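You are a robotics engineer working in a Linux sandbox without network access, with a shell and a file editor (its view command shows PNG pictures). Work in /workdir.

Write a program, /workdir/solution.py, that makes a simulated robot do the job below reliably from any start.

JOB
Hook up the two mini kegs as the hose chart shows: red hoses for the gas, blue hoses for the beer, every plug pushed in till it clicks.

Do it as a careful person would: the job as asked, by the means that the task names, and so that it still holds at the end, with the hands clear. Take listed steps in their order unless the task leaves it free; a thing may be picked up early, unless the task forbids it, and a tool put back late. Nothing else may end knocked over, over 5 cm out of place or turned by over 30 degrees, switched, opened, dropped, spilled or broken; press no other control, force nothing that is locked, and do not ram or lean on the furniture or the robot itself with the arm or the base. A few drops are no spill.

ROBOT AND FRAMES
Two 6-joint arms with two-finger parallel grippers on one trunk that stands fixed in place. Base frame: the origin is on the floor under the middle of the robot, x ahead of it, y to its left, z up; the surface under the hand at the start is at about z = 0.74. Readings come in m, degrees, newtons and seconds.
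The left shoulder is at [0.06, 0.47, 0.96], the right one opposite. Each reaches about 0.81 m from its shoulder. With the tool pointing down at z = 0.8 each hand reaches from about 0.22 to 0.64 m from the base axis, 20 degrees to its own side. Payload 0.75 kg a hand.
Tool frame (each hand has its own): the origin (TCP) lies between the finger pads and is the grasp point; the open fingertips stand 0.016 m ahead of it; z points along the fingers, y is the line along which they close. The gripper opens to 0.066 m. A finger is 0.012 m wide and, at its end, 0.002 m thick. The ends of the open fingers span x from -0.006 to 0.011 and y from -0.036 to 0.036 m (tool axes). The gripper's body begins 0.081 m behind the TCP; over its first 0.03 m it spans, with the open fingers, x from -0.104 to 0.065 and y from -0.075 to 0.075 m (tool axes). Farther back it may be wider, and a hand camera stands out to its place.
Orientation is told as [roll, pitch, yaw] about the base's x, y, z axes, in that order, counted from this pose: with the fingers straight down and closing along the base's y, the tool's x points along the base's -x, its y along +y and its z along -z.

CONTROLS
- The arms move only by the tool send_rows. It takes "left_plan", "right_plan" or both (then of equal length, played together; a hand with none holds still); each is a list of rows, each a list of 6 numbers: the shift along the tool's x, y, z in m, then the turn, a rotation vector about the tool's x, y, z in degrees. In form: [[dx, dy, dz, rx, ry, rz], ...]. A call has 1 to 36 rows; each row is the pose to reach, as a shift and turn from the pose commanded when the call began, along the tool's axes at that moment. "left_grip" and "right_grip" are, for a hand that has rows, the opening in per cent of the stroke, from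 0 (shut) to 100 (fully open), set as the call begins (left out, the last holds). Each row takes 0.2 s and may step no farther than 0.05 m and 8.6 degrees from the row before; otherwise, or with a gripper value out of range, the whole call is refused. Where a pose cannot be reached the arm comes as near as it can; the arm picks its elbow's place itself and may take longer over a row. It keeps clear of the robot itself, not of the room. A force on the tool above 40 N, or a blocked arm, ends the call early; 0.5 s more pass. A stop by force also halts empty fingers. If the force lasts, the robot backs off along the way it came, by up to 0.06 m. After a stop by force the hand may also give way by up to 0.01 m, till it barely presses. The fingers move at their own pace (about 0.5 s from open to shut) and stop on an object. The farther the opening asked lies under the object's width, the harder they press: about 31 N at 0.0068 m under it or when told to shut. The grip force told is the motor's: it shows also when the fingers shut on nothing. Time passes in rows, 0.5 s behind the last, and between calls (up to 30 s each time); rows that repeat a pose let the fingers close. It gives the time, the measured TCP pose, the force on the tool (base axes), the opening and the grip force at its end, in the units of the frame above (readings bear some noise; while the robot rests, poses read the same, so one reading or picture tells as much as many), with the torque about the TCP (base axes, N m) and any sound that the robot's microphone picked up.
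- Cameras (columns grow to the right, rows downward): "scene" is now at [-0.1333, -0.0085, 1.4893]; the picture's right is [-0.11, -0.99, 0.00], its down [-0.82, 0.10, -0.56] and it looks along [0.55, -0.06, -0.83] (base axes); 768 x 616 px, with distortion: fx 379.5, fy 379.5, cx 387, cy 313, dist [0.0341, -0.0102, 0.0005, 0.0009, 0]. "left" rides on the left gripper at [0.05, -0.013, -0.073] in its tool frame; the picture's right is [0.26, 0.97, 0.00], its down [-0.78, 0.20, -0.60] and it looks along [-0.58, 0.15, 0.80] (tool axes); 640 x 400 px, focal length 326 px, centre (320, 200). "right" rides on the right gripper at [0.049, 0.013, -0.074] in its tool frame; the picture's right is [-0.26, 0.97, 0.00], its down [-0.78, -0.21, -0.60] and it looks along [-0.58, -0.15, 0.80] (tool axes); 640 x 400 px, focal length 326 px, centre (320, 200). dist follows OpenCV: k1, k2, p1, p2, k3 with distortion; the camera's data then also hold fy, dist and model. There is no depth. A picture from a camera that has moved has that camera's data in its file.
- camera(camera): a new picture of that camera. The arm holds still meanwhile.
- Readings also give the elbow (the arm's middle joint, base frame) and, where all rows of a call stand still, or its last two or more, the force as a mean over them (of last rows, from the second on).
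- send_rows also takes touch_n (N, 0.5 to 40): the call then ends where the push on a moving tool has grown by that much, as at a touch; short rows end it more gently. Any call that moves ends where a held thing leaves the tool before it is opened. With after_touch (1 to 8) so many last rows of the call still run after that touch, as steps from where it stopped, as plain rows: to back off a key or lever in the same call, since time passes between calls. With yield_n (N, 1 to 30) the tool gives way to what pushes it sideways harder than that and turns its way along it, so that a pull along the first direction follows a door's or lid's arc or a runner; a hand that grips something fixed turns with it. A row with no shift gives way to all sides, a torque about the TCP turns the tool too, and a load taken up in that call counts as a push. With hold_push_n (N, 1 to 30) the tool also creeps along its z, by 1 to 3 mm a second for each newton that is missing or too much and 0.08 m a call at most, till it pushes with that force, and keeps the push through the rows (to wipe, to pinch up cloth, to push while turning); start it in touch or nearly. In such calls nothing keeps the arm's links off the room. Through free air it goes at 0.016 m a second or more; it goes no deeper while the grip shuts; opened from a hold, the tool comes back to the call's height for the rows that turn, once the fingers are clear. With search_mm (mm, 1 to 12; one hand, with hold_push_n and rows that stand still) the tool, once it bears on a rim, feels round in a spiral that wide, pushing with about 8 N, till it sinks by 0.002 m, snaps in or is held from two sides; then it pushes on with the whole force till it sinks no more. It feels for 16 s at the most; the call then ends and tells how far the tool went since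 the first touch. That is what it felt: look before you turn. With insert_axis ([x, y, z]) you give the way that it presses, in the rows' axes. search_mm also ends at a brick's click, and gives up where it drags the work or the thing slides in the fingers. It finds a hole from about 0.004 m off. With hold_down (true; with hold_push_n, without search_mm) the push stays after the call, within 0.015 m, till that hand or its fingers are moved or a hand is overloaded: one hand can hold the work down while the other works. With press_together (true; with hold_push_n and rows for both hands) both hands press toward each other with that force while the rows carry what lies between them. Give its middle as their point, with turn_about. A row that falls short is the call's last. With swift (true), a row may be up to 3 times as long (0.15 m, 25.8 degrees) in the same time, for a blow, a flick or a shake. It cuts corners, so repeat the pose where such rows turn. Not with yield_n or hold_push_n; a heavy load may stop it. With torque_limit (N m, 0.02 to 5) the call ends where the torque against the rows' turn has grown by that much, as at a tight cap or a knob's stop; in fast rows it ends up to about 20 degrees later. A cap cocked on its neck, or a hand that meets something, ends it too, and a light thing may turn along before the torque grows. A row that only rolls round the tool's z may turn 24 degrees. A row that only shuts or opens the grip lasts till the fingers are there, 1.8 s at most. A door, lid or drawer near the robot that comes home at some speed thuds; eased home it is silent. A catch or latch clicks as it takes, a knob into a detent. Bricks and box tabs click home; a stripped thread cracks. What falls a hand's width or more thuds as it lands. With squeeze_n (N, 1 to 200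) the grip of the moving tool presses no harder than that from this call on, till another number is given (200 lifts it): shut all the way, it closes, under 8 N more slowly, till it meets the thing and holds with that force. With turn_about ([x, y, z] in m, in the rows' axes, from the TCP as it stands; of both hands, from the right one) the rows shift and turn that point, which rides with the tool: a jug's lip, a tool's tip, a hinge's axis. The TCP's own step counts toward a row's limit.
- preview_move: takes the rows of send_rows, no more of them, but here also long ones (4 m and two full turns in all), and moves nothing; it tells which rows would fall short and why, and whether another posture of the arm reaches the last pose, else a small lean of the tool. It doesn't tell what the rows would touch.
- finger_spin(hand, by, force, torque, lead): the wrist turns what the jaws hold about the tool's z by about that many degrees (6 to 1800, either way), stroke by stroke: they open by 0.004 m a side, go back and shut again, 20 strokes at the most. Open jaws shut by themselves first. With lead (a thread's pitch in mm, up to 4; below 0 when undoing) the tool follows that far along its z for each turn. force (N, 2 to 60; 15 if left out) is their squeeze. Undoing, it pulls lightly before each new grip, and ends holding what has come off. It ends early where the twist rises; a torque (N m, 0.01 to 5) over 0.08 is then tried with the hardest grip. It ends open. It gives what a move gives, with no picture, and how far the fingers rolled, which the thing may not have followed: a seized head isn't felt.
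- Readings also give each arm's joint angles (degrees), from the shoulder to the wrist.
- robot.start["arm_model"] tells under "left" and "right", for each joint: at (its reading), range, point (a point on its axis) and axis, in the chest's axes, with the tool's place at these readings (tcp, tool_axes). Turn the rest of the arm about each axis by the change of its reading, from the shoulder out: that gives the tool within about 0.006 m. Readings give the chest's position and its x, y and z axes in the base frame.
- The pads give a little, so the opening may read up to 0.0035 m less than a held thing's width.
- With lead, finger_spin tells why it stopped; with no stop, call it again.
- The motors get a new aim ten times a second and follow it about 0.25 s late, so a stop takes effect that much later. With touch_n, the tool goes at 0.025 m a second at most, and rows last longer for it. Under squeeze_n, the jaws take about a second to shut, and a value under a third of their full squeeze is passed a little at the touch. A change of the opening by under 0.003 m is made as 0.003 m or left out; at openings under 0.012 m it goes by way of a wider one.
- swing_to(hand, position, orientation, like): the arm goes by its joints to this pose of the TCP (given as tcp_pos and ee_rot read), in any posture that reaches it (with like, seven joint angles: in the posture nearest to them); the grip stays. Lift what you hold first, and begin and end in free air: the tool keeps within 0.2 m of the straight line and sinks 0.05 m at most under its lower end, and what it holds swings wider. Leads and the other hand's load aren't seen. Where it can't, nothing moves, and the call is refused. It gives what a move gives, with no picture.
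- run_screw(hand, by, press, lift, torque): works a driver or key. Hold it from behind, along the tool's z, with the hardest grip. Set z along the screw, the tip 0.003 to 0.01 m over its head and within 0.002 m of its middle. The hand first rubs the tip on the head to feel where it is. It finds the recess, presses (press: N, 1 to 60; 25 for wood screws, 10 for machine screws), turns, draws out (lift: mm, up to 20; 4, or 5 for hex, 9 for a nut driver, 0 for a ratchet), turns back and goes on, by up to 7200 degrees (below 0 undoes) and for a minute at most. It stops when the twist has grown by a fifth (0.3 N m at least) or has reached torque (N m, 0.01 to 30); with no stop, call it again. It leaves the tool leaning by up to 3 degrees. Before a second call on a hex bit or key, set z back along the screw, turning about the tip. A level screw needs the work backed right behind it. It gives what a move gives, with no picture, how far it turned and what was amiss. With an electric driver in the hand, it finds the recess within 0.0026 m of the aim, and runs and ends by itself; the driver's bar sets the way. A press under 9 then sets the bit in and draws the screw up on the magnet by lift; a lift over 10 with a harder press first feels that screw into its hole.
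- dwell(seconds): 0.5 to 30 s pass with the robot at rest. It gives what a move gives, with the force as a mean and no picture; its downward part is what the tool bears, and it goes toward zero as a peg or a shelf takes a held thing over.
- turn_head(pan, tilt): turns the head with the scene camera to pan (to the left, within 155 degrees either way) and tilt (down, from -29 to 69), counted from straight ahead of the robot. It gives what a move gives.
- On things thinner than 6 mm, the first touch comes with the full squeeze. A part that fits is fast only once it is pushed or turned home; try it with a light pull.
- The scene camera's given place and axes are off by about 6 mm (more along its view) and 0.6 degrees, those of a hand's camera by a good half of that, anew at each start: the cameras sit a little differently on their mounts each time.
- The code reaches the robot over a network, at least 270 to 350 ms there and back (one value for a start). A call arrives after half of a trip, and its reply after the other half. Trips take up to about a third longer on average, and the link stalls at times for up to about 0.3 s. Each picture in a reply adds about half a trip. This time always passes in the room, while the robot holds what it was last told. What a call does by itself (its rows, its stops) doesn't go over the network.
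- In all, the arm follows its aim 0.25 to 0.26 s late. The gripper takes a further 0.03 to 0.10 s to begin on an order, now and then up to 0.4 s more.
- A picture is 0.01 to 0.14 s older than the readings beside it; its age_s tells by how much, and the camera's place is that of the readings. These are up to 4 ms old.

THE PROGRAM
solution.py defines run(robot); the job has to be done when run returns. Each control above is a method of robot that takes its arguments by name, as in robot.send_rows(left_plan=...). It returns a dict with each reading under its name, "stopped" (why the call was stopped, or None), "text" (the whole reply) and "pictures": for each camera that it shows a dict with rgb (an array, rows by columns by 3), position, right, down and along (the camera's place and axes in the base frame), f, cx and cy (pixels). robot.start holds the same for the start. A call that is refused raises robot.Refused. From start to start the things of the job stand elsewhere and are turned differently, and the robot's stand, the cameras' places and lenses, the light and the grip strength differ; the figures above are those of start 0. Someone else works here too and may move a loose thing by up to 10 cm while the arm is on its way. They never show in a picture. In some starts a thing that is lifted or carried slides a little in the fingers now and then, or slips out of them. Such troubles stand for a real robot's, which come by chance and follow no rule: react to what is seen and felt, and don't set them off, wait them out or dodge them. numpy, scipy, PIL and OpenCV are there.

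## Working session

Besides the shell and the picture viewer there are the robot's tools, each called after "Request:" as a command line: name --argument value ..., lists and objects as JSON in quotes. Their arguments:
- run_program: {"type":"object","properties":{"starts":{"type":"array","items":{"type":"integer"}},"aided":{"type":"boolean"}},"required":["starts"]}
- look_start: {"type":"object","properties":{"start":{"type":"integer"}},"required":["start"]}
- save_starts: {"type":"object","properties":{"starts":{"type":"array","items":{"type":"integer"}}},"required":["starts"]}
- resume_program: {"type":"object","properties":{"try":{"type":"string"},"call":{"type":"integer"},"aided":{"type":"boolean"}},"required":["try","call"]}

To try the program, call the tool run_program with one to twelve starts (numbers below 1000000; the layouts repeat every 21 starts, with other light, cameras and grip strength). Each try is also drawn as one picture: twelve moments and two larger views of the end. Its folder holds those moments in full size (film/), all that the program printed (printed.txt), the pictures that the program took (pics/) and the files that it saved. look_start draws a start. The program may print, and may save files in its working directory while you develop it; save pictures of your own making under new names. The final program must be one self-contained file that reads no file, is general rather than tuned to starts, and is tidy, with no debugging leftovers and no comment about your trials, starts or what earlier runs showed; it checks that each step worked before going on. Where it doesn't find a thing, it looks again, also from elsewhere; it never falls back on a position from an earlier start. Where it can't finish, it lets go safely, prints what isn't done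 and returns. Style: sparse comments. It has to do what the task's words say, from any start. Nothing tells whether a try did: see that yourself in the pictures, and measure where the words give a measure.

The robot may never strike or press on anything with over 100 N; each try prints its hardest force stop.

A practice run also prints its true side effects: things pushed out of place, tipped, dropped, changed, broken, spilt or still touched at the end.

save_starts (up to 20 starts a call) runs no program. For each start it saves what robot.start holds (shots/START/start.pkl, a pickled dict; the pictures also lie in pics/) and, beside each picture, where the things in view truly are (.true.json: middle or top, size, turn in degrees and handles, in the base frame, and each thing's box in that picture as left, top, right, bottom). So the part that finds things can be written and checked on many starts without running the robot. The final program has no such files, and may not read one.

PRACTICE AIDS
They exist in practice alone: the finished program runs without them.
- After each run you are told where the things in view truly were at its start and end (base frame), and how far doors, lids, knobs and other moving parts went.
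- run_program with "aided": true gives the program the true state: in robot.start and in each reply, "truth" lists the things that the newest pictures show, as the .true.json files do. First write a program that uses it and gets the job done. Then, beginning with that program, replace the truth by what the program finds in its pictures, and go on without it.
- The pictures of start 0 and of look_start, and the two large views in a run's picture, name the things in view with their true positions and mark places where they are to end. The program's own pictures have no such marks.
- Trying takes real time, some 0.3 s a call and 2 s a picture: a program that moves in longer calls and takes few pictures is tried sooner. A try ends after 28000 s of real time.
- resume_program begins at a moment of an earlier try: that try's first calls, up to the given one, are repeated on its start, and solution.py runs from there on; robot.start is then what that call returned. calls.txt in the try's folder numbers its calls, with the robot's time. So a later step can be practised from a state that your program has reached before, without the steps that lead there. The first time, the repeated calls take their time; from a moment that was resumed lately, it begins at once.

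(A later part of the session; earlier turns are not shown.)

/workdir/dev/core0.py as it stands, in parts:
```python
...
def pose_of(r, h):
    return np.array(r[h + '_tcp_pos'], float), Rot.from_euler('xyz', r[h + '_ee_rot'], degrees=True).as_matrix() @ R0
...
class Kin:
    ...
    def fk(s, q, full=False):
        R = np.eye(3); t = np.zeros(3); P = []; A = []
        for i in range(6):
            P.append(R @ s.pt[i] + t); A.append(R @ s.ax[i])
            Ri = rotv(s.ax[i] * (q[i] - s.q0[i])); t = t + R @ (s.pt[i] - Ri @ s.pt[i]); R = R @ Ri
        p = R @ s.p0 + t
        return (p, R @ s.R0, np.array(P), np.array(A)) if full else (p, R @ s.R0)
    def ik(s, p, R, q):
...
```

```bash
cd /workdir/dev; cat > p_base.py <<'EOF'
"""Hooks up two mini kegs: three red gas hoses and two blue beer hoses, as on the hose chart."""
import itertools

import cv2
import numpy as np
from scipy import ndimage, sparse
from scipy.sparse.csgraph import dijkstra
from scipy.spatial.transform import Rotation

UP = np.array([0.0, 0.0, 1.0])
TOOL_DOWN = np.diag([-1.0, 1.0, -1.0])
BENCH = 0.74


def norm(v):
    return np.linalg.norm(v, axis=-1)


def unit(v):
    v = np.asarray(v, float)
    return v / np.maximum(norm(v), 1e-12)[..., None]


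def rot(vector):
    return cv2.Rodrigues(np.asarray(vector, float))[0]


def rotvec(R):
    return Rotation.from_matrix(R).as_rotvec()


def angle(a, b):
    return np.degrees(np.arccos(np.clip(np.sum(unit(a) * unit(b), -1), -1, 1)))


def turn_onto(a, b):
    return rot(unit(np.cross(a, b)) * np.radians(angle(a, b)))


def across(d):
    a = unit(np.cross(d, UP if abs(d[2]) < 0.9 else [1.0, 0, 0]))
    return a, np.cross(d, a)

EOF
cat > p_view.py <<'EOF'

# ---------------------------------------------------------------- pictures

class View:
    """A picture with its camera, and maps of how red and how blue each pixel is."""

    def __init__(self, pic):
        self.rgb = np.asarray(pic['rgb'], np.float32)
        self.pos = np.array(pic['position'], float)
        self.R = Rotation.from_matrix(np.column_stack([pic['right'], pic['down'], pic['along']])).as_matrix()
        self.f = float(pic['f'])
        self.K = np.array([[self.f, 0, pic['cx']], [0, pic.get('fy', self.f), pic['cy']], [0, 0, 1.0]])
        self.K[:2, 2] -= 0.5
        self.dist = np.array(pic.get('dist', np.zeros(5)), float)
        self.smooth = cv2.GaussianBlur(self.rgb, (0, 0), 0.7)
        self.tint = {colour: tint(self.smooth, colour) for colour in ('red', 'blue')}

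    def project(self, points):
        c = (np.asarray(points, float) - self.pos) @ self.R
        z = np.maximum(c[..., 2], 1e-3)
        x, y = c[..., 0] / z, c[..., 1] / z
        if self.dist.any():
            k1, k2, p1, p2, k3 = self.dist[:5]
            r2 = np.minimum(x * x + y * y, 3.0)
            g = 1 + r2 * (k1 + r2 * (k2 + r2 * k3))
            x, y = (x * g + 2 * p1 * x * y + p2 * (r2 + 2 * x * x), y * g + 2 * p2 * x * y + p1 * (r2 + 2 * y * y))
        return np.stack([self.K[0, 0] * x + self.K[0, 2], self.K[1, 1] * y + self.K[1, 2]], -1)

    def rays(self, uv):
        uv = np.asarray(uv, float)
        n = cv2.undistortPoints(uv.reshape(-1, 1, 2), self.K, self.dist).reshape(uv.shape)
        return unit(np.concatenate([n, np.ones(n.shape[:-1] + (1,))], -1) @ self.R.T)

    def at_height(self, uv, z):
        d = self.rays(uv)
        return self.pos + d * ((z - self.pos[2]) / d[..., 2])[..., None]

    def depth(self, points):
        return (np.asarray(points) - self.pos) @ self.R[:, 2]

    def shows(self, uv, margin=0):
        h, w = self.rgb.shape[:2]
        return ((uv >= margin) & (uv <= np.array([w, h]) - 1 - margin)).all(-1)


def tint(rgb, colour):
    r, g, b = rgb[..., 0], rgb[..., 1], rgb[..., 2]
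    if colour == 'red':
        return (r - g - 1.2 * np.abs(g - b)) / (r + g + 20)
    return np.minimum(b - r, 2.2 * (b - g)) / (b + r + 20)


def sample(image, uv):
    flat = np.asarray(uv, np.float32).reshape(-1, 2)
    parts = [cv2.remap(image, flat[None, i:i + 30000], None, cv2.INTER_LINEAR, borderMode=cv2.BORDER_REPLICATE)[0]
             for i in range(0, len(flat), 30000)]
    return np.concatenate(parts).reshape(uv.shape[:-1] + image.shape[2:])


def find_edges(view, colour, uv, normal, reach):
    """Along each normal: where the colour ends, and how clear that edge is (0 to 1)."""
    t = np.arange(-reach - 3, reach + 3.01, 0.5)
    rgb = sample(view.smooth, uv[:, None] + t[None, :, None] * normal[:, None])
    s = np.clip((tint(rgb, colour) - 0.08) / 0.24, 0, 1)
    total = np.cumsum(np.pad(s, ((0, 0), (1, 0))), 1)
    i = np.arange(6, len(t) - 6)
    step = ((total[:, i] - total[:, i - 6]) - (total[:, i + 7] - total[:, i + 1])) / 6
    k = i[np.argmax(step * (1 - 0.3 * (t[i] / (reach + 1)) ** 2), 1)]
    n = np.arange(len(uv))
    window = rgb[n[:, None], k[:, None] + np.arange(-6, 7)]
    inner, outer = window[:, :3].mean(1), window[:, -3:].mean(1)
    jump = inner - outer
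    share = np.sum((window[:, 2:-2] - outer[:, None]) * jump[:, None], -1) / (np.sum(jump ** 2, -1)[:, None] + 1)
    offset = t[k] - 2.25 + 0.5 * np.clip(share, 0, 1).sum(1)
    return offset, np.clip(step[n, k - 6], 0, 1) * view.shows(uv + offset[:, None] * normal, 2)


def fit_outline(view, colour, outline, centre, axis, reaches, axis_prior, sd_axis):
    """Moves a model with a centre and an axis till its outline lies on the colour's edges."""
    score = 0.0
    for reach in reaches:
        points, normal = outline(view, centre, axis)
        if len(points) < 8:
            return centre, axis, 0.0
        uv = view.project(points)
        offset, clear = find_edges(view, colour, uv, normal, reach)
        a, b = across(axis)
        arm = points - centre
        moves = [np.broadcast_to(e, arm.shape) for e in np.eye(3)] + [np.cross(a, arm), np.cross(b, arm)]
        J = np.column_stack([np.sum((view.project(points + 1e-5 * m) - uv) * normal, 1) for m in moves]) / 1e-5
        stiff = np.r_[np.full(3, 1 / 0.01), np.full(2, 1 / np.radians(sd_axis))] ** 2
        back = np.cross(axis, axis_prior)
        pull = np.r_[0, 0, 0, back @ a, back @ b]
        x = np.zeros(5)
        for scale in (reach, reach / 2, max(0.5, reach / 4), max(0.4, reach / 5)):
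            w = clear ** 2 / (1 + ((offset - J @ x) / scale) ** 2) ** 2
            x = np.linalg.solve(J.T @ (J * w[:, None]) + np.diag(stiff), J.T @ (w * offset) + stiff * pull)
        centre, axis = centre + x[:3], rot(x[3] * a + x[4] * b) @ axis
        score = np.mean((clear > 0.4) / (1 + (offset - J @ x) ** 4))
    return centre, axis, float(score)


# A plug's radius along its axis, from the middle of the coloured body towards the tip.
PROFILE = np.array([(-20.2, 5.0), (-14.6, 5.6), (-14.5, 6.0), (-11.8, 9.0), (-2.6, 9.0), (-1.6, 8.5), (5.0, 8.5),
                    (6.0, 9.0), (14.0, 9.0), (14.5, 8.5), (14.55, 4.0), (29.5, 4.0)]) / 1000
BODY_END, TIP = 0.0145, 0.0295
RING_RADII = 0.0105, 0.0053


def hits_body(view, uv, centre, axis):
    """Whether the rays meet the plug's coloured body first."""
    t = norm(centre - view.pos) + np.arange(-0.026, 0.026, 0.0004)
    p = view.pos - centre + view.rays(uv)[:, None] * t[:, None]
    s = p @ axis
    inside = np.sum(p * p, -1) - s * s < np.interp(s, *PROFILE.T, left=0, right=0) ** 2
    first = s[np.arange(len(uv)), inside.argmax(1)]
    return inside.any(1) & (np.abs(first) < BODY_END + 0.0001)


def plug_outline(view, centre, axis):
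    eye = view.pos - centre
    e1 = unit(eye - (eye @ axis) * axis)
    e2 = np.cross(axis, e1)
    s = np.r_[np.linspace(-0.011, -0.0035, 7), np.linspace(-0.001, 0.0045, 3), np.linspace(0.007, 0.0135, 7)]
    r = np.interp(s, *PROFILE.T)
    c = np.minimum(r / max(eye @ e1, 1e-6), 1)
    points, tangents = [], []
    for side in (1, -1):
        points.append(s[:, None] * axis + (r * c)[:, None] * e1 + (side * r * np.sqrt(1 - c * c))[:, None] * e2)
        tangents.append(np.tile(axis, (len(s), 1)))
    for s, r, n in ((0.0143, 0.0088, 32), (-0.0118, 0.009, 32), (-0.0145, 0.0058, 20)):
        phi = (np.arange(n)[:, None] + 0.5) * 2 * np.pi / n
        points.append(s * axis + r * (np.cos(phi) * e1 + np.sin(phi) * e2))
        tangents.append(np.cos(phi) * e2 - np.sin(phi) * e1)
    points = centre + np.vstack(points)
    uv = view.project(points)
    normal = unit(view.project(points + 1e-5 * np.vstack(tangents)) - uv)[:, ::-1] * [1, -1]
    gap = 0.0006 * view.f / view.depth(centre)
    ahead, behind = (hits_body(view, uv + g * normal, centre, axis) for g in (gap, -gap))
    keep = ahead != behind
    return points[keep], (normal * np.where(ahead, -1, 1)[:, None])[keep]


def ring_outline(view, centre, axis):
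    a, b = across(axis)
    points, normals = [], []
    for r, n, sign in ((RING_RADII[0], 64, 1), (RING_RADII[1], 20, -1)):
        phi = np.arange(n)[:, None] * 2 * np.pi / n
        out = np.cos(phi) * a + np.sin(phi) * b
        p = centre + r * out
        uv = view.project(p)
        normal = unit(view.project(p + 1e-5 * np.cross(axis, out)) - uv)[:, ::-1] * [1, -1]
        points.append(p)
        normals.append(normal * sign * np.sign(np.sum(normal * (uv - view.project(centre)), 1))[:, None])
    return np.vstack(points), np.vstack(normals)

EOF
cat > t1.py <<'EOF'
exec(open('p_base.py').read()+open('p_view.py').read())
import pickle,time
np.set_printoptions(precision=4, suppress=True, linewidth=160)
def ld(f): return View(list(pickle.load(open('../runs/'+f+'.pkl','rb'))['pictures'].values())[0])
def draw(v,pts,c,half=(60,75),sc=3):
    uv=v.project(pts);c=np.round(v.project(c)).astype(int)
    im=np.pad(v.rgb,((200,200),(200,200),(0,0)))[c[1]-half[1]+200:c[1]+half[1]+200,c[0]-half[0]+200:c[0]+half[0]+200,::-1].astype(np.uint8)
    im=cv2.resize(im,None,fx=sc,fy=sc,interpolation=cv2.INTER_CUBIC)
    for p in (uv-c+half+0.5)*sc-0.5: cv2.circle(im,tuple(np.round(p).astype(int)),1,(0,255,255),-1)
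    return im
if __name__=='__main__':
  ims=[]
  for f,uv,Z,d in (('004_start0/a_left',(303,160),0.135,(0,1,0)),('004_start0/b_left',(312,200),0.11,(0,1,0)),('005_start0/d_left',(310,175),0.098,(0,1,0)),('005_start0/h_left',(310,175),0.098,(0,0,-1))):
    v=ld(f); c=v.pos+v.rays(uv)*Z; d=np.array(d,float); t=time.time()
    c,d,s=fit_outline(v,'red',plug_outline,c,d,(10,6,4,2,2,2),d,20)
    print(f,c,d,s,(c-v.pos)@v.R,d@v.R,time.time()-t)
    p,n=plug_outline(v,c,d); ims.append(draw(v,np.vstack([p,c+TIP*d,c-0.0202*d]),c,(50,110)))
  v=ld('005_start0/h_left'); c=v.pos+v.rays((355,46))*0.12
  c,d,s=fit_outline(v,'red',ring_outline,c,UP,(6,4,2,2,2),UP,10); print(c,d,s)
  ims.append(draw(v,ring_outline(v,c,d)[0],c,(50,110)))
  cv2.imwrite('../v/m.png',np.hstack(ims))
EOF
python3 t1.py
```

```text
004_start0/a_left [0.4108 0.2518 0.7524] [-0.0491  0.9936 -0.1022] 0.8517118714866228 [-0.0077 -0.0121  0.1245] [ 0.1898 -0.9818 -0.0031] 0.01528477668762207
004_start0/b_left [0.4115 0.2527 0.7522] [-0.057   0.9982  0.0206] 0.8397777376463565 [-0.0032  0.0009  0.1026] [ 0.1889 -0.974  -0.1254] 0.015137434005737305
005_start0/d_left [0.4056 0.2505 0.7524] [-0.0634  0.9979 -0.0135] 0.654544105991465 [-0.0039 -0.0053  0.0929] [ 0.1904 -0.9789 -0.0743] 0.013608694076538086
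005_start0/h_left [0.5581 0.2033 0.8702] [ 0.0521  0.0146 -0.9985] 0.6798818168983242 [-0.0041 -0.0053  0.0941] [ 0.2136 -0.9754 -0.0552] 0.01358795166015625
[0.576  0.2118 0.8244] [-0.0413 -0.0172  0.999 ] 0.9885912907229671
```

View /workdir/v/m.png

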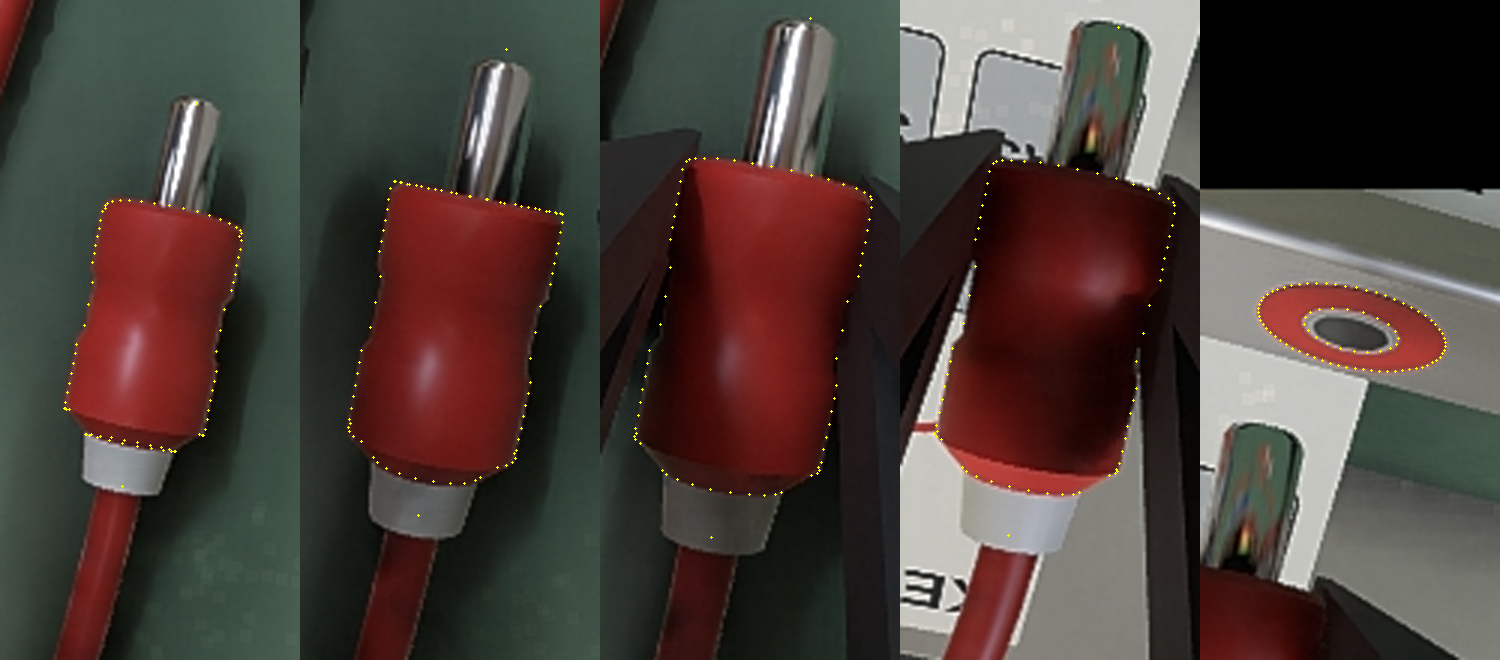

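```bash
cd /workdir/dev; cat > an2.py <<'EOF'
from core0 import *
for run in ('006_start0','006_start1'):
  st,log=pickle.load(open(f'../runs/{run}/log.pkl','rb'))
  for hh in ('left','right'):
    O=[];T=[];G=[];D=[];qp=None
    k=Kin(st,hh)
    for h,kind,p,R,r in log:
        if h!=hh: continue
        qr=np.radians(np.array(r[h+'_joint angles'])[[0,1,3,4,5,6]])
        q,e=k.ik(*pose_of(r,h),qr); qc,e2=k.ik(p,R,qr)
        p1,R1,P,A=k.fk(q,True)
        tau=np.cross(A,p1-P)@r[h+'_wrist_force']+A@r[h+'_wrist_torque']
        pts=np.array([P[2],P[4],p1,p1+0.1*R1[:,0]])
        g=np.array([[np.cross(A[j],x-P[j])[2]*(j<m) for x,m in zip(pts,(2,4,6,6))] for j in range(6)])
        O.append(qc-q);T.append(tau);G.append(g);D.append(q-qp if qp is not None and kind!='swing' else q*0);qp=q
    O,T,G,D=map(np.array,(O,T,G,D))
    for j in range(6):
        X=np.c_[T[:,j],G[:,j]]
        c=np.linalg.lstsq(X,O[:,j],rcond=1e-3)[0]
        print(run,hh,j,'kp %.1f'%(-1/c[0]),'g deg/m',np.degrees(c[1:]).round(2),'res deg %.3f'%np.degrees(np.std(X@c-O[:,j])),'tau+ %.2f tau- %.2f'%(np.median(T[D[:,j]>0.005,j]),np.median(T[D[:,j]<-0.005,j])))
EOF
python3 an2.py
```

```text
006_start0 left 0 kp 11493.6 g deg/m [0. 0. 0. 0.] res deg 0.168 tau+ 0.09 tau- -0.25
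006_start0 left 1 kp 158.0 g deg/m [-26.44  33.4  -70.42  57.64] res deg 0.681 tau+ -0.04 tau- 0.56
006_start0 left 2 kp 527.7 g deg/m [-0.    1.44 -0.26  0.26] res deg 0.249 tau+ -2.35 tau- 2.50
006_start0 left 3 kp 399.9 g deg/m [ 0.    0.    2.49 -0.5 ] res deg 0.326 tau+ -0.15 tau- 0.06
006_start0 left 4 kp 875.6 g deg/m [-0.    0.    0.61  0.41] res deg 0.292 tau+ -0.63 tau- 0.09
006_start0 left 5 kp -118.4 g deg/m [ 0.    0.    0.   -1.99] res deg 0.310 tau+ -0.03 tau- 0.02
006_start0 right 0 kp 3949.4 g deg/m [0. 0. 0. 0.] res deg 0.158 tau+ -0.05 tau- 0.19
006_start0 right 1 kp 209.7 g deg/m [ 12.59 -11.65  35.83 -30.66] res deg 0.718 tau+ -0.98 tau- 0.01
006_start0 right 2 kp 436.7 g deg/m [ 0.    0.99 -0.78  1.27] res deg 0.226 tau+ -2.57 tau- 3.51
006_start0 right 3 kp 447.2 g deg/m [-0.    0.    2.18  0.05] res deg 0.269 tau+ 0.09 tau- 0.02
006_start0 right 4 kp 3672.0 g deg/m [ 0.    0.   -1.06  0.82] res deg 0.308 tau+ 0.21 tau- 0.13
006_start0 right 5 kp 29.7 g deg/m [ 0.    0.   -0.02  5.69] res deg 0.318 tau+ -0.03 tau- 0.01
006_start1 left 0 kp 2316.6 g deg/m [0. 0. 0. 0.] res deg 0.172 tau+ -0.03 tau- 0.09
006_start1 left 1 kp 219.8 g deg/m [-21.24  26.47 -54.14  44.73] res deg 0.726 tau+ -1.06 tau- 1.12
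006_start1 left 2 kp 578.4 g deg/m [-0.    1.7  -1.34  1.05] res deg 0.266 tau+ -3.02 tau- 3.31
006_start1 left 3 kp 876.2 g deg/m [ 0.   -0.    1.27  0.41] res deg 0.263 tau+ -0.17 tau- 0.02
006_start1 left 4 kp 874.2 g deg/m [-0.    0.    2.69 -0.37] res deg 0.307 tau+ -1.32 tau- 0.09
006_start1 left 5 kp 34.4 g deg/m [ 0.    0.    0.02 -7.4 ] res deg 0.279 tau+ -0.03 tau- 0.04
006_start1 right 0 kp 1225.4 g deg/m [0. 0. 0. 0.] res deg 0.220 tau+ -0.23 tau- 0.21
006_start1 right 1 kp 159.8 g deg/m [ 12.98 -12.11  37.3  -32.08] res deg 0.574 tau+ -1.17 tau- 0.38
006_start1 right 2 kp 514.9 g deg/m [ 0.    0.3  -0.72  1.66] res deg 0.268 tau+ -2.06 tau- 3.15
006_start1 right 3 kp 642.9 g deg/m [ 0.    0.    1.84 -0.13] res deg 0.281 tau+ -0.04 tau- -0.05
006_start1 right 4 kp 1578.6 g deg/m [ 0.    0.    1.04 -0.31] res deg 0.298 tau+ -0.26 tau- -0.16
006_start1 right 5 kp 89.9 g deg/m [ 0.    0.   -0.01  3.21] res deg 0.288 tau+ -0.02 tau- 0.00
```

```bash
cd /workdir/dev; cat > p_arm.py <<'EOF'

# ---------------------------------------------------------------- arms

JOINTS = [0, 1, 3, 4, 5, 6]
STIFFNESS = np.array([200.0, 200.0, 200.0, 30.0, 40.0, 20.0])


class Arm:
    """Kinematics and motion of one arm. It keeps track of the pose that was last commanded."""

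    def __init__(self, job, side):
        self.job, self.side = job, side
        start = job.robot.start
        model = start['arm_model'][side]
        at = np.radians(model['at'])[JOINTS]
        self.range = np.radians(model['range'])[JOINTS]
        points = np.array(model['point'])[JOINTS] + start['chest position']
        axes = unit(model['axis'])[JOINTS]
        tcp = np.array(model['tcp']) + start['chest position']
        self.shoulder = points[1]
        upper, fore = points[2] - points[1], points[4] - points[2]
        self.lengths = norm(upper), norm(fore), norm(tcp - points[4])
        out = unit((points[4] - points[1]) * [1, 1, 0])
        side_axis = np.cross(UP, out)
        self.signs = np.sign([axes[0] @ UP, axes[1] @ side_axis, axes[2] @ side_axis, axes[3] @ fore,
                              axes[4] @ side_axis, axes[5] @ (tcp - points[4])])
        self.zero = np.zeros(6)
        self.zero = at - self.joints_for(tcp, Rotation.from_matrix(np.transpose(model['tool_axes'])).as_matrix())
        self.aim = None

    def chain(self, q):
        """Joint places, joint axes and the tool's pose."""
        a = (q - self.zero) * self.signs
        X, Y = np.eye(3)[:2]
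        base = rot(UP * a[0])
        upper = base @ rot(Y * a[1])
        fore = upper @ rot(Y * a[2])
        roll = fore @ rot(X * a[3])
        hand = roll @ rot(Y * a[4]) @ rot(X * a[5])
        elbow = self.shoulder + upper[:, 0] * self.lengths[0]
        wrist = elbow + fore[:, 0] * self.lengths[1]
        places = np.array([self.shoulder, self.shoulder, elbow, wrist, wrist, wrist])
        axes = np.array([UP, base[:, 1], base[:, 1], fore[:, 0], roll[:, 1], hand[:, 0]]) * self.signs[:, None]
        return places, axes, wrist + hand[:, 0] * self.lengths[2], hand[:, ::-1] * [-1, 1, 1]

    def pose_for(self, q):
        return self.chain(q)[2:]

    def joints_for(self, p, R):
        """The elbow-up, wrist-down solution, or None out of reach."""
        l1, l2, l3 = self.lengths
        w = p - R[:, 2] * l3 - self.shoulder
        d = norm(w)
        if not 0.1 < d < l1 + l2:
            return None
        yaw = np.arctan2(w[1], w[0])
        lift = -np.arctan2(w[2], np.hypot(w[0], w[1])) - np.arccos((l1 * l1 + d * d - l2 * l2) / (2 * l1 * d))
        bend = np.pi - np.arccos((l1 * l1 + l2 * l2 - d * d) / (2 * l1 * l2))
        M = (rot(UP * yaw) @ rot([0, lift + bend, 0])).T @ (R * [-1, 1, 1])[:, ::-1]
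        wrist = np.arctan2(M[1, 0], -M[2, 0]), np.arccos(np.clip(M[0, 0], -1, 1)), np.arctan2(M[0, 1], M[0, 2])
        return np.r_[yaw, lift, bend, wrist] * self.signs + self.zero

    def jacobian(self, q):
        places, axes, p, _ = self.chain(q)
        return np.cross(axes, p - places).T

    def reading(self, name):
        return self.job.state[f'{self.side}_{name}']

    @property
    def pose(self):
        turn = Rotation.from_euler('xyz', self.reading('ee_rot'), degrees=True).as_matrix()
        return np.array(self.reading('tcp_pos'), float), turn @ TOOL_DOWN

    @property
    def q(self):
        q = self.joints_for(*self.pose)
        return np.radians(self.reading('joint angles'))[JOINTS] if q is None else q

    def slack(self, q):
        """Middle and half width of the band in which a joint's aim can move while friction holds the joint."""
        reach = norm((self.pose_for(q)[0] - self.shoulder)[:2])
        middle = np.array([0, -2.35 * reach, -0.35, 0, 0, 0]) * self.signs
        return np.radians(middle), np.radians([0.17, 0.35 + 1.5 * reach, 0.42, 0.22, 0.3, 0.22])

    def swing(self, p, R):
        orientation = Rotation.from_matrix(R @ TOOL_DOWN).as_euler('xyz', degrees=True)
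        self.job.call('swing_to', hand=self.side, position=list(p), orientation=list(orientation))
        self.aim = np.array(p, float), R

    def send(self, poses, grip=None, **options):
        """Runs through commanded poses; returns why it was stopped, if it was."""
        for i in range(0, len(poses), 36):
            p0, R0 = self.aim
            rows = [[*R0.T @ (p - p0), *np.degrees(rotvec(R0.T @ R))] for p, R in poses[i:i + 36]]
            options[f'{self.side}_plan'] = rows
            if grip is not None:
                options[f'{self.side}_grip'] = grip
            reply = self.job.call('send_rows', **options)
            self.aim = poses[i:i + 36][-1]
            if reply['stopped']:
                self.aim = self.pose
                return reply['stopped']
        return None

    def drive(self, q, step=0.03, rest=2, **options):
        """Takes the joints' aim to q in a straight line."""
        q0 = self.joints_for(*self.aim)
        p, R = self.pose_for(q)
        n = int(max(norm(p - self.aim[0]) / step, np.degrees(norm(rotvec(self.aim[1].T @ R))) / 6)) + 1
        poses = [self.pose_for(q0 + (q - q0) * (i + 1) / n) for i in range(n)]
        return self.send(poses + poses[-1:] * rest, **options)

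    def nudge(self, p, R, **options):
        """A short, exact move: each joint's aim is led past the friction that holds the joint back."""
        q, goal = self.q, self.joints_for(p, R)
        middle, half = self.slack(goal)
        lead = self.joints_for(*self.aim) - q
        edge = middle + half * np.sign(goal - q)
        share = np.clip(np.abs(goal - q) / np.radians(0.08), 0, 1)
        return self.drive(goal + lead + share * (edge - lead), **options)

EOF
cat > d_job.py <<'EOF'
import pickle,time
np.set_printoptions(precision=4, suppress=True, linewidth=200)
def pick_rot(az, tilt):
    d = np.array([np.cos(az), np.sin(az), 0])
    z = -UP * np.cos(tilt) + d * np.sin(tilt); x = d * np.cos(tilt) + UP * np.sin(tilt)
    return np.column_stack([x, np.cross(z, x), z])
def fwd_rot(az, a): return pick_rot(az + np.pi, -a)
class J:
    def __init__(s, robot):
        s.robot=robot; s.state=robot.start; s.log=[]; s.n=0
        s.L=Arm(s,'left'); s.R=Arm(s,'right')
    def call(s,name,**kw):
        s.state=getattr(s.robot,name)(**kw); return s.state
    def look(s,c,tag):
        r=s.robot.camera(camera=c); r=dict(r); r['state']=dict(s.state)
        pickle.dump(r,open(f'{tag}_{c}.pkl','wb')); cv2.imwrite(f'{tag}_{c}.png', r['pictures'][c]['rgb'][:, :, ::-1])
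        s.truth=r.get('truth'); return View(r['pictures'][c])
    def show(s,a,tag='',p=None):
        print(tag,s.state['clock'],'p',a.pose[0],'err',None if p is None else ((a.pose[0]-p)*1000).round(1),'lead',np.degrees(a.joints_for(*a.aim)-a.q).round(2),'F',a.reading('wrist_force'),a.reading('grip_width'),s.state['stopped'],s.state.get('sound',''))
EOF
cat > e4.py <<'EOF'
def run(robot):
    j=J(robot); L,R=j.L,j.R; log=[]; rng=np.random.default_rng(0)
    print(L.signs,np.degrees(L.zero),L.lengths,R.signs,np.degrees(R.zero))
    R.swing([0.33,-0.17,1.0],fwd_rot(1.3,0.9))
    L.swing([0.38,0.1,1.02],fwd_rot(0,0.0)); j.look('right','a'); j.look('scene','a')
    L.swing([0.38,0.1,1.02],fwd_rot(-1.6,0.0)); j.look('right','b'); j.look('scene','b')
    R.swing([0.25,-0.45,1.1],TOOL_DOWN)
    Rr=fwd_rot(0,1.0); L.swing([0.5,0.15,1.0],Rr)
    for i in range(6):
        p=np.array([0.5,0.15,0.99-0.004*i])+rng.uniform(-1,1,3)*[0.005,0.005,0]
        for k in range(3):
            L.nudge(p-[0,0,0.001*k],Rr); j.show(L,'n',p-[0,0,0.001*k])
    Rr=fwd_rot(-0.1,0.6); L.swing([0.47,0.17,0.80],Rr)
    L.nudge(np.array([0.47,0.17,0.765]),Rr,grip=0); j.show(L)
    L.nudge(np.array([0.47,0.17,0.748]),Rr,step=0.004); j.show(L)
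    q0=L.joints_for(*L.aim); Jp=L.jacobian(L.q)
    for i in range(40):
        F=np.array([rng.uniform(-4,4),rng.uniform(-4,4),-rng.uniform(4,16)])
        L.drive(q0+Jp.T@F/STIFFNESS*rng.uniform(0.7,1.3,6))
        if i%4==0: j.show(L,str(F))
        log.append((L.q,L.joints_for(*L.aim),L.chain(L.q),dict(j.state)))
    pickle.dump(log,open('log.pkl','wb'))
    L.swing([0.4,0.17,0.9],Rr)
EOF
cat p_base.py p_view.py p_arm.py d_job.py e4.py > ../solution.py; python3 - <<'EOF'
exec(open('../solution.py').read())
class Rb: start=pickle.load(open('../shots/0/start.pkl','rb'))
j=J(Rb)
st,log=pickle.load(open(f'../runs/006_start0/log.pkl','rb'))
for h,kind,p,R,r in log[::25]:
    j.state=r; a=j.L if h=='left' else j.R
    print(np.degrees(a.q)-np.array(r[h+'_joint angles'])[JOINTS], a.pose_for(a.q)[0]-a.pose[0], np.abs(a.pose_for(a.q)[1]-a.pose[1]).max())
print(j.L.signs,j.R.signs,np.degrees(j.L.zero),np.degrees(j.R.zero))
EOF
```

```text
[-0.0453 -0.0172  0.1026 -0.0697 -0.0085  0.1301] [0. 0. 0.] 1.1102230246251565e-16
[ 0.0187 -0.0701  0.0675 -0.0356 -0.0076  0.079 ] [0. 0. 0.] 2.220446049250313e-16
[-0.0526 -0.011   0.0568  0.0406 -0.0966  0.0128] [-0.  0.  0.] 2.0122792321330962e-16
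[-0.0251 -0.0322  0.0017 -0.0213  0.0675 -0.0861] [0. 0. 0.] 2.220446049250313e-16
[-0.0225 -0.0085 -0.0073  0.0267  0.0392  0.0952] [ 0. -0.  0.] 3.200564813177209e-16
[-0.0292 -0.0325  0.0914 -0.1373 -0.0486  0.1001] [0. 0. 0.] 3.3306690738754696e-16
[-0.0075  0.1328 -0.1007  0.0005  0.0892  0.0518] [ 0. -0.  0.] 3.3306690738754696e-16
[ 0.051  -0.0204 -0.0021  0.069  -0.054   0.0262] [-0.  0.  0.] 1.1102230246251565e-16
[-1.  1.  1. -1.  1. -1.] [1. 1. 1. 1. 1. 1.] [-0.0015 78.7793 11.2066  0.0422  0.0309 -0.0381] [-0.0059 78.7783 11.2159  0.0353  0.0383 -0.0464]
```

Request:
run_program --starts '[0]' --aided true

```text
start 0: the program ran to its end; ended at 104 s after 71 calls; force stops 0; side effects: none; picture: runs/007_start0/film.png
truly, at the start (base frame, m): red gas hose middle [0.421, 0.007, 0.744]; red plug middle [0.413, 0.248, 0.749], turned -180.0 degrees; red plug middle [0.429, -0.234, 0.749], turned -179.0 degrees; red gas hose middle [0.382, 0.153, 0.744]; red plug middle [0.406, 0.392, 0.749], turned 173.0 degrees; red plug middle [0.358, -0.087, 0.749], turned 173.0 degrees; red gas hose middle [0.282, 0.138, 0.744]; red plug middle [0.273, 0.379, 0.749], turned 176.0 degrees; red plug middle [0.289, -0.103, 0.749], turned 175.0 degrees; blue beer hose middle [0.303, -0.106, 0.744]; blue plug middle [0.329, 0.134, 0.749], turned 168.0 degrees; blue plug middle [0.277, -0.345, 0.749], turned 171.0 degrees; blue beer hose middle [0.347, -0.2, 0.744]; blue plug middle [0.346, 0.041, 0.749], turned -180.0 degrees; blue plug middle [0.349, -0.441, 0.749], turned -180.0 degrees; pale ale tap handle middle [0.528, -0.355, 0.895], turned to 0.0 degrees (shut 0.0, open 35.0)
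truly, at the end (base frame, m): red gas hose middle [0.421, 0.007, 0.744]; red plug middle [0.413, 0.248, 0.749], turned -180.0 degrees; red plug middle [0.429, -0.234, 0.749], turned -179.0 degrees; red gas hose middle [0.382, 0.153, 0.744]; red plug middle [0.406, 0.392, 0.749], turned 173.0 degrees; red plug middle [0.358, -0.087, 0.749], turned 173.0 degrees; red gas hose middle [0.282, 0.138, 0.744]; red plug middle [0.273, 0.379, 0.749], turned 176.0 degrees; red plug middle [0.289, -0.103, 0.749], turned 175.0 degrees; blue beer hose middle [0.303, -0.106, 0.744]; blue plug middle [0.329, 0.134, 0.749], turned 168.0 degrees; blue plug middle [0.277, -0.345, 0.749], turned 171.0 degrees; blue beer hose middle [0.347, -0.2, 0.744]; blue plug middle [0.346, 0.041, 0.749], turned -180.0 degrees; blue plug middle [0.349, -0.441, 0.749], turned -180.0 degrees; pale ale keg middle [0.58, -0.022, 0.831], turned -80.0 degrees
truly, parts that move: pale ale tap handle turns from 0 (shut) to 35 (open) degrees: 0 at the start, 0 to 0 on the way, 0 at the end
.9736] err [ 0.1  0.1 -2.4] lead [-0.16 -0.35  0.04 -0.25 -0.24  0.09] F [-1.1, -0.4, 3.2] 0.0661 None 
n 32.3 p [0.5022 0.1447 0.9714] err [-1.4 -0.6 -2.6] lead [-0.05 -0.35 -0.83  0.17  0.06 -0.43] F [-6.8, 10.1, 0.7] 0.0661 None 
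n 33.8 p [0.5035 0.1443 0.9729] err [-0.1 -1.  -0.1] lead [-0.26 -2.59 -0.52 -0.27 -0.37  0.07] F [-0.2, -0.7, -6.6] 0.0661 None 
n 35.2 p [0.5028 0.145  0.9725] err [-0.8 -0.3  0.5] lead [-0.27 -2.43  0.01 -0.26 -0.35  0.06] F [8.4, -10.6, -2.5] 0.0661 None 
n 36.6 p [0.4966 0.1535 0.9692] err [-0.2 -0.1 -0.8] lead [-0.18 -2.47 -0.04 -0.04 -0.2  -0.23] F [7.9, -11.0, -3.2] 0.0661 None 
n 38.0 p [0.4968 0.1539 0.9694] err [0.  0.3 0.4] lead [-0.18 -1.1  -0.28 -0.11 -0.01 -0.11] F [-0.4, -0.2, -0.6] 0.0661 None 
n 39.4 p [0.4966 0.1541 0.9648] err [-0.2  0.5 -3.2] lead [-0.16 -0.4   0.02 -0.34 -0.33  0.1 ] F [-3.0, 2.7, 3.3] 0.0661 None 
 42.5 p [0.4705 0.1698 0.7642] err None lead [-0.03 -0.21 -0.63 -0.64 -0.03  0.71] F [-6.3, 5.1, 6.1] 0.0 None 
 44.7 p [0.4741 0.1671 0.7581] err None lead [ 0.2   0.92 -0.46 -0.61 -0.54  0.63] F [-14.7, 13.1, 20.6] 0.0 None 
[-1.6023 -0.6185 -4.3398] 46.2 p [0.4745 0.1668 0.7581] err None lead [ 0.34  1.61 -0.01  0.62 -0.87  0.06] F [-8.5, 8.2, 23.2] 0.0 None 
[-1.3111 -2.7978 -9.4041] 51.8 p [0.4745 0.1672 0.7581] err None lead [ 0.88  2.04  0.07 -0.47 -1.21  1.46] F [-10.2, 16.2, 28.8] 0.0 None 
[ 3.4194  3.7434 -4.1765] 57.6 p [0.4744 0.1669 0.7584] err None lead [-0.96  1.59  0.11  0.18  0.28 -0.31] F [-7.9, 1.1, 18.5] 0.0 None 
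[ 3.1049 -2.193  -5.4947] 63.3 p [0.4748 0.1668 0.758 ] err None lead [ 0.26  1.46 -0.31 -0.7  -1.01  1.06] F [-16.7, 14.5, 27.7] 0.0 None 
[ -0.0892   3.8117 -13.3083] 69.1 p [0.475  0.167  0.7584] err None lead [-0.05  2.73  1.27  0.87  0.39  0.67] F [1.6, -0.5, 24.4] 0.0 None 
[ 3.8261  0.719  -7.8362] 74.9 p [0.4754 0.166  0.7581] err None lead [-0.07  1.91 -0.08  0.7   0.07 -0.37] F [-10.0, 5.6, 25.7] 0.0 None 
[-3.258   0.6301 -6.3668] 80.5 p [0.4754 0.1662 0.7581] err None lead [ 0.58  1.89  0.85 -0.04 -0.52  1.2 ] F [-1.5, 4.8, 23.9] 0.0 None 
[ 1.955   2.815  -5.6672] 86.2 p [0.4754 0.166  0.7582] err None lead [-0.47  1.73  0.46  0.68 -0.02 -0.31] F [-5.5, 0.1, 21.7] 0.0 None 
[  0.2573   2.506  -15.9641] 92.0 p [0.4757 0.1664 0.7582] err None lead [ 0.04  2.73  1.14  1.11 -0.06  0.1 ] F [-0.9, -0.2, 30.1] 0.0 None 
[  1.734    1.1684 -11.3361] 98.0 p [0.4756 0.1662 0.7581] err None lead [ 0.11  2.15  0.76 -0.18 -0.17  0.92] F [-1.6, 1.5, 25.3] 0.0 None
```

```bash
cd /workdir/runs/007_start0; cat printed.txt | cut -c1-220 | head -24;  cd ../../dev; cat > an3.py <<'EOF'
exec(open('../solution.py').read())
log=pickle.load(open('../runs/007_start0/log.pkl','rb'))
O=np.array([l[1]-l[0] for l in log]); T=np.array([np.cross(l[2][1],l[2][2]-l[2][0])@l[3]['left_wrist_force']+l[2][1]@l[3]['left_wrist_torque'] for l in log])
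for j in range(6):
    c=np.polyfit(O[:,j],T[:,j],1); print(j,c,np.corrcoef(O[:,j],T[:,j])[0,1],np.degrees(O[:,j].std()),T[:,j].std())
ims=[]
for t in 'ab':
  for cam in ('right',):
    r=pickle.load(open(f'../runs/007_start0/{t}_{cam}.pkl','rb')); v=View(r['pictures'][cam]); st=r['state']
    p=np.array(st['left_tcp_pos']); R=Rotation.from_euler('xyz',st['left_ee_rot'],degrees=True).as_matrix()@TOOL_DOWN
    im=cv2.resize(v.rgb[...,::-1].astype(np.uint8),None,fx=2,fy=2)
    im=(255*(im/255.)**0.6).astype(np.uint8)
    C=np.array(list(itertools.product((-0.104,0.065),(-0.075,0.075),(-0.111,-0.081))))
    uv=v.project(p+C@R.T)*2
    for a in range(8):
        for b in range(a):
            if (C[a]!=C[b]).sum()==1: cv2.line(im,tuple(uv[a].astype(int)),tuple(uv[b].astype(int)),(0,255,255),1)
    for x in ([0,0,0],[0,0,-0.2],[0.05,-0.013,-0.073],[0,0.033,0.016],[0,-0.033,0.016]): cv2.circle(im,tuple((v.project(p+R@x)*2).astype(int)),3,(0,0,255),-1)
    ims.append(im[250:800,250:1050])
cv2.imwrite('../v/m.png',np.hstack(ims))
EOF
python3 an3.py
```

```text
[-1.  1.  1. -1.  1. -1.] [-0.0015 78.7793 11.2066  0.0422  0.0309 -0.0381] (np.float64(0.30584219787334777), np.float64(0.30000779989860266), np.float64(0.19971206773753056)) [1. 1. 1. 1. 1. 1.] [-0.0059 78.7783 11.2159
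n 14.9 p [0.5    0.147  0.9897] err [-1.4 -0.7 -0.3] lead [ 0.13 -2.23 -0.23 -0.4   0.12  0.23] F [8.8, -11.0, -1.0] 0.0661 None 
n 16.3 p [0.501  0.1476 0.988 ] err [-0.4 -0.1 -1. ] lead [-0.08 -0.23 -0.74 -0.3   0.12  0.02] F [-7.4, 8.8, -0.3] 0.0661 None 
n 17.7 p [0.5016 0.1477 0.9867] err [ 0.2  0.  -1.3] lead [-0.04 -1.34  0.06 -0.56 -0.    0.19] F [4.3, -7.4, 1.0] 0.0661 None 
n 19.2 p [0.4948 0.1526 0.9857] err [-0.4 -0.5 -0.3] lead [ 0.11 -2.46  0.12 -0.38  0.17  0.2 ] F [10.1, -9.9, -2.9] 0.0661 None 
n 20.7 p [0.4948 0.153  0.9852] err [-0.4 -0.1  0.2] lead [-0.09 -0.92 -0.06 -0.16 -0.08 -0.38] F [2.3, -3.7, 3.3] 0.0661 None 
n 22.1 p [0.4949 0.1531 0.9827] err [-0.3 -0.  -1.3] lead [-0.1  -0.21 -0.51 -0.41  0.3   0.01] F [-4.4, 5.3, 1.2] 0.0661 None 
n 23.6 p [0.5016 0.1516 0.9811] err [ 0.5 -0.7 -0.9] lead [-0.16 -0.34 -0.55 -0.36 -0.3  -0.06] F [-6.7, 4.7, 2.2] 0.0661 None 
n 25.0 p [0.501  0.1523 0.9807] err [-0.1  0.  -0.3] lead [-0.11 -2.42 -0.04 -0.11 -0.16 -0.23] F [8.4, -11.4, -2.8] 0.0661 None 
n 26.4 p [0.5012 0.1529 0.9779] err [ 0.1  0.6 -2.1] lead [-0.01 -0.31 -0.34 -0.08  0.22 -0.46] F [-2.5, 4.3, 1.3] 0.0661 None 
n 27.9 p [0.5043 0.1526 0.9766] err [-0.1 -0.6 -1.4] lead [-0.22 -0.32 -0.69 -0.25 -0.34 -0.14] F [-7.6, 7.6, 1.5] 0.0661 None 
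n 29.3 p [0.504  0.1531 0.9767] err [-0.4 -0.1 -0.3] lead [-0.21 -2.44  0.05 -0.35 -0.31 -0.03] F [9.5, -12.1, -3.1] 0.0661 None 
n 30.8 p [0.5045 0.1533 0.9736] err [ 0.1  0.1 -2.4] lead [-0.16 -0.35  0.04 -0.25 -0.24  0.09] F [-1.1, -0.4, 3.2] 0.0661 None 
n 32.3 p [0.5022 0.1447 0.9714] err [-1.4 -0.6 -2.6] lead [-0.05 -0.35 -0.83  0.17  0.06 -0.43] F [-6.8, 10.1, 0.7] 0.0661 None 
n 33.8 p [0.5035 0.1443 0.9729] err [-0.1 -1.  -0.1] lead [-0.26 -2.59 -0.52 -0.27 -0.37  0.07] F [-0.2, -0.7, -6.6] 0.0661 None 
n 35.2 p [0.5028 0.145  0.9725] err [-0.8 -0.3  0.5] lead [-0.27 -2.43  0.01 -0.26 -0.35  0.06] F [8.4, -10.6, -2.5] 0.0661 None 
n 36.6 p [0.4966 0.1535 0.9692] err [-0.2 -0.1 -0.8] lead [-0.18 -2.47 -0.04 -0.04 -0.2  -0.23] F [7.9, -11.0, -3.2] 0.0661 None 
n 38.0 p [0.4968 0.1539 0.9694] err [0.  0.3 0.4] lead [-0.18 -1.1  -0.28 -0.11 -0.01 -0.11] F [-0.4, -0.2, -0.6] 0.0661 None 
n 39.4 p [0.4966 0.1541 0.9648] err [-0.2  0.5 -3.2] lead [-0.16 -0.4   0.02 -0.34 -0.33  0.1 ] F [-3.0, 2.7, 3.3] 0.0661 None 
 42.5 p [0.4705 0.1698 0.7642] err None lead [-0.03 -0.21 -0.63 -0.64 -0.03  0.71] F [-6.3, 5.1, 6.1] 0.0 None 
 44.7 p [0.4741 0.1671 0.7581] err None lead [ 0.2   0.92 -0.46 -0.61 -0.54  0.63] F [-14.7, 13.1, 20.6] 0.0 None 
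[-1.6023 -0.6185 -4.3398] 46.2 p [0.4745 0.1668 0.7581] err None lead [ 0.34  1.61 -0.01  0.62 -0.87  0.06] F [-8.5, 8.2, 23.2] 0.0 None 
[-1.3111 -2.7978 -9.4041] 51.8 p [0.4745 0.1672 0.7581] err None lead [ 0.88  2.04  0.07 -0.47 -1.21  1.46] F [-10.2, 16.2, 28.8] 0.0 None 
[ 3.4194  3.7434 -4.1765] 57.6 p [0.4744 0.1669 0.7584] err None lead [-0.96  1.59  0.11  0.18  0.28 -0.31] F [-7.9, 1.1, 18.5] 0.0 None 
0 [-145.0986   -0.1308] -0.9094004428143874 0.38914562563678173 1.0836710296944363
1 [-200.3014   -4.0355] -0.9030111968626086 0.5665622030536341 2.193390249817076
2 [-338.8177   -0.9928] -0.9158594590333453 0.41314720219481643 2.6675919854904646
3 [-28.3256  -0.4986] -0.666646568694308 0.5413720527169004 0.40147341852775625
4 [-95.9705   0.5634] -0.9103179684451268 0.4628062341524449 0.8515719611716268
5 [-4.9981  0.0004] -0.5519240115034799 0.5397733782436264 0.08531334065776633
```

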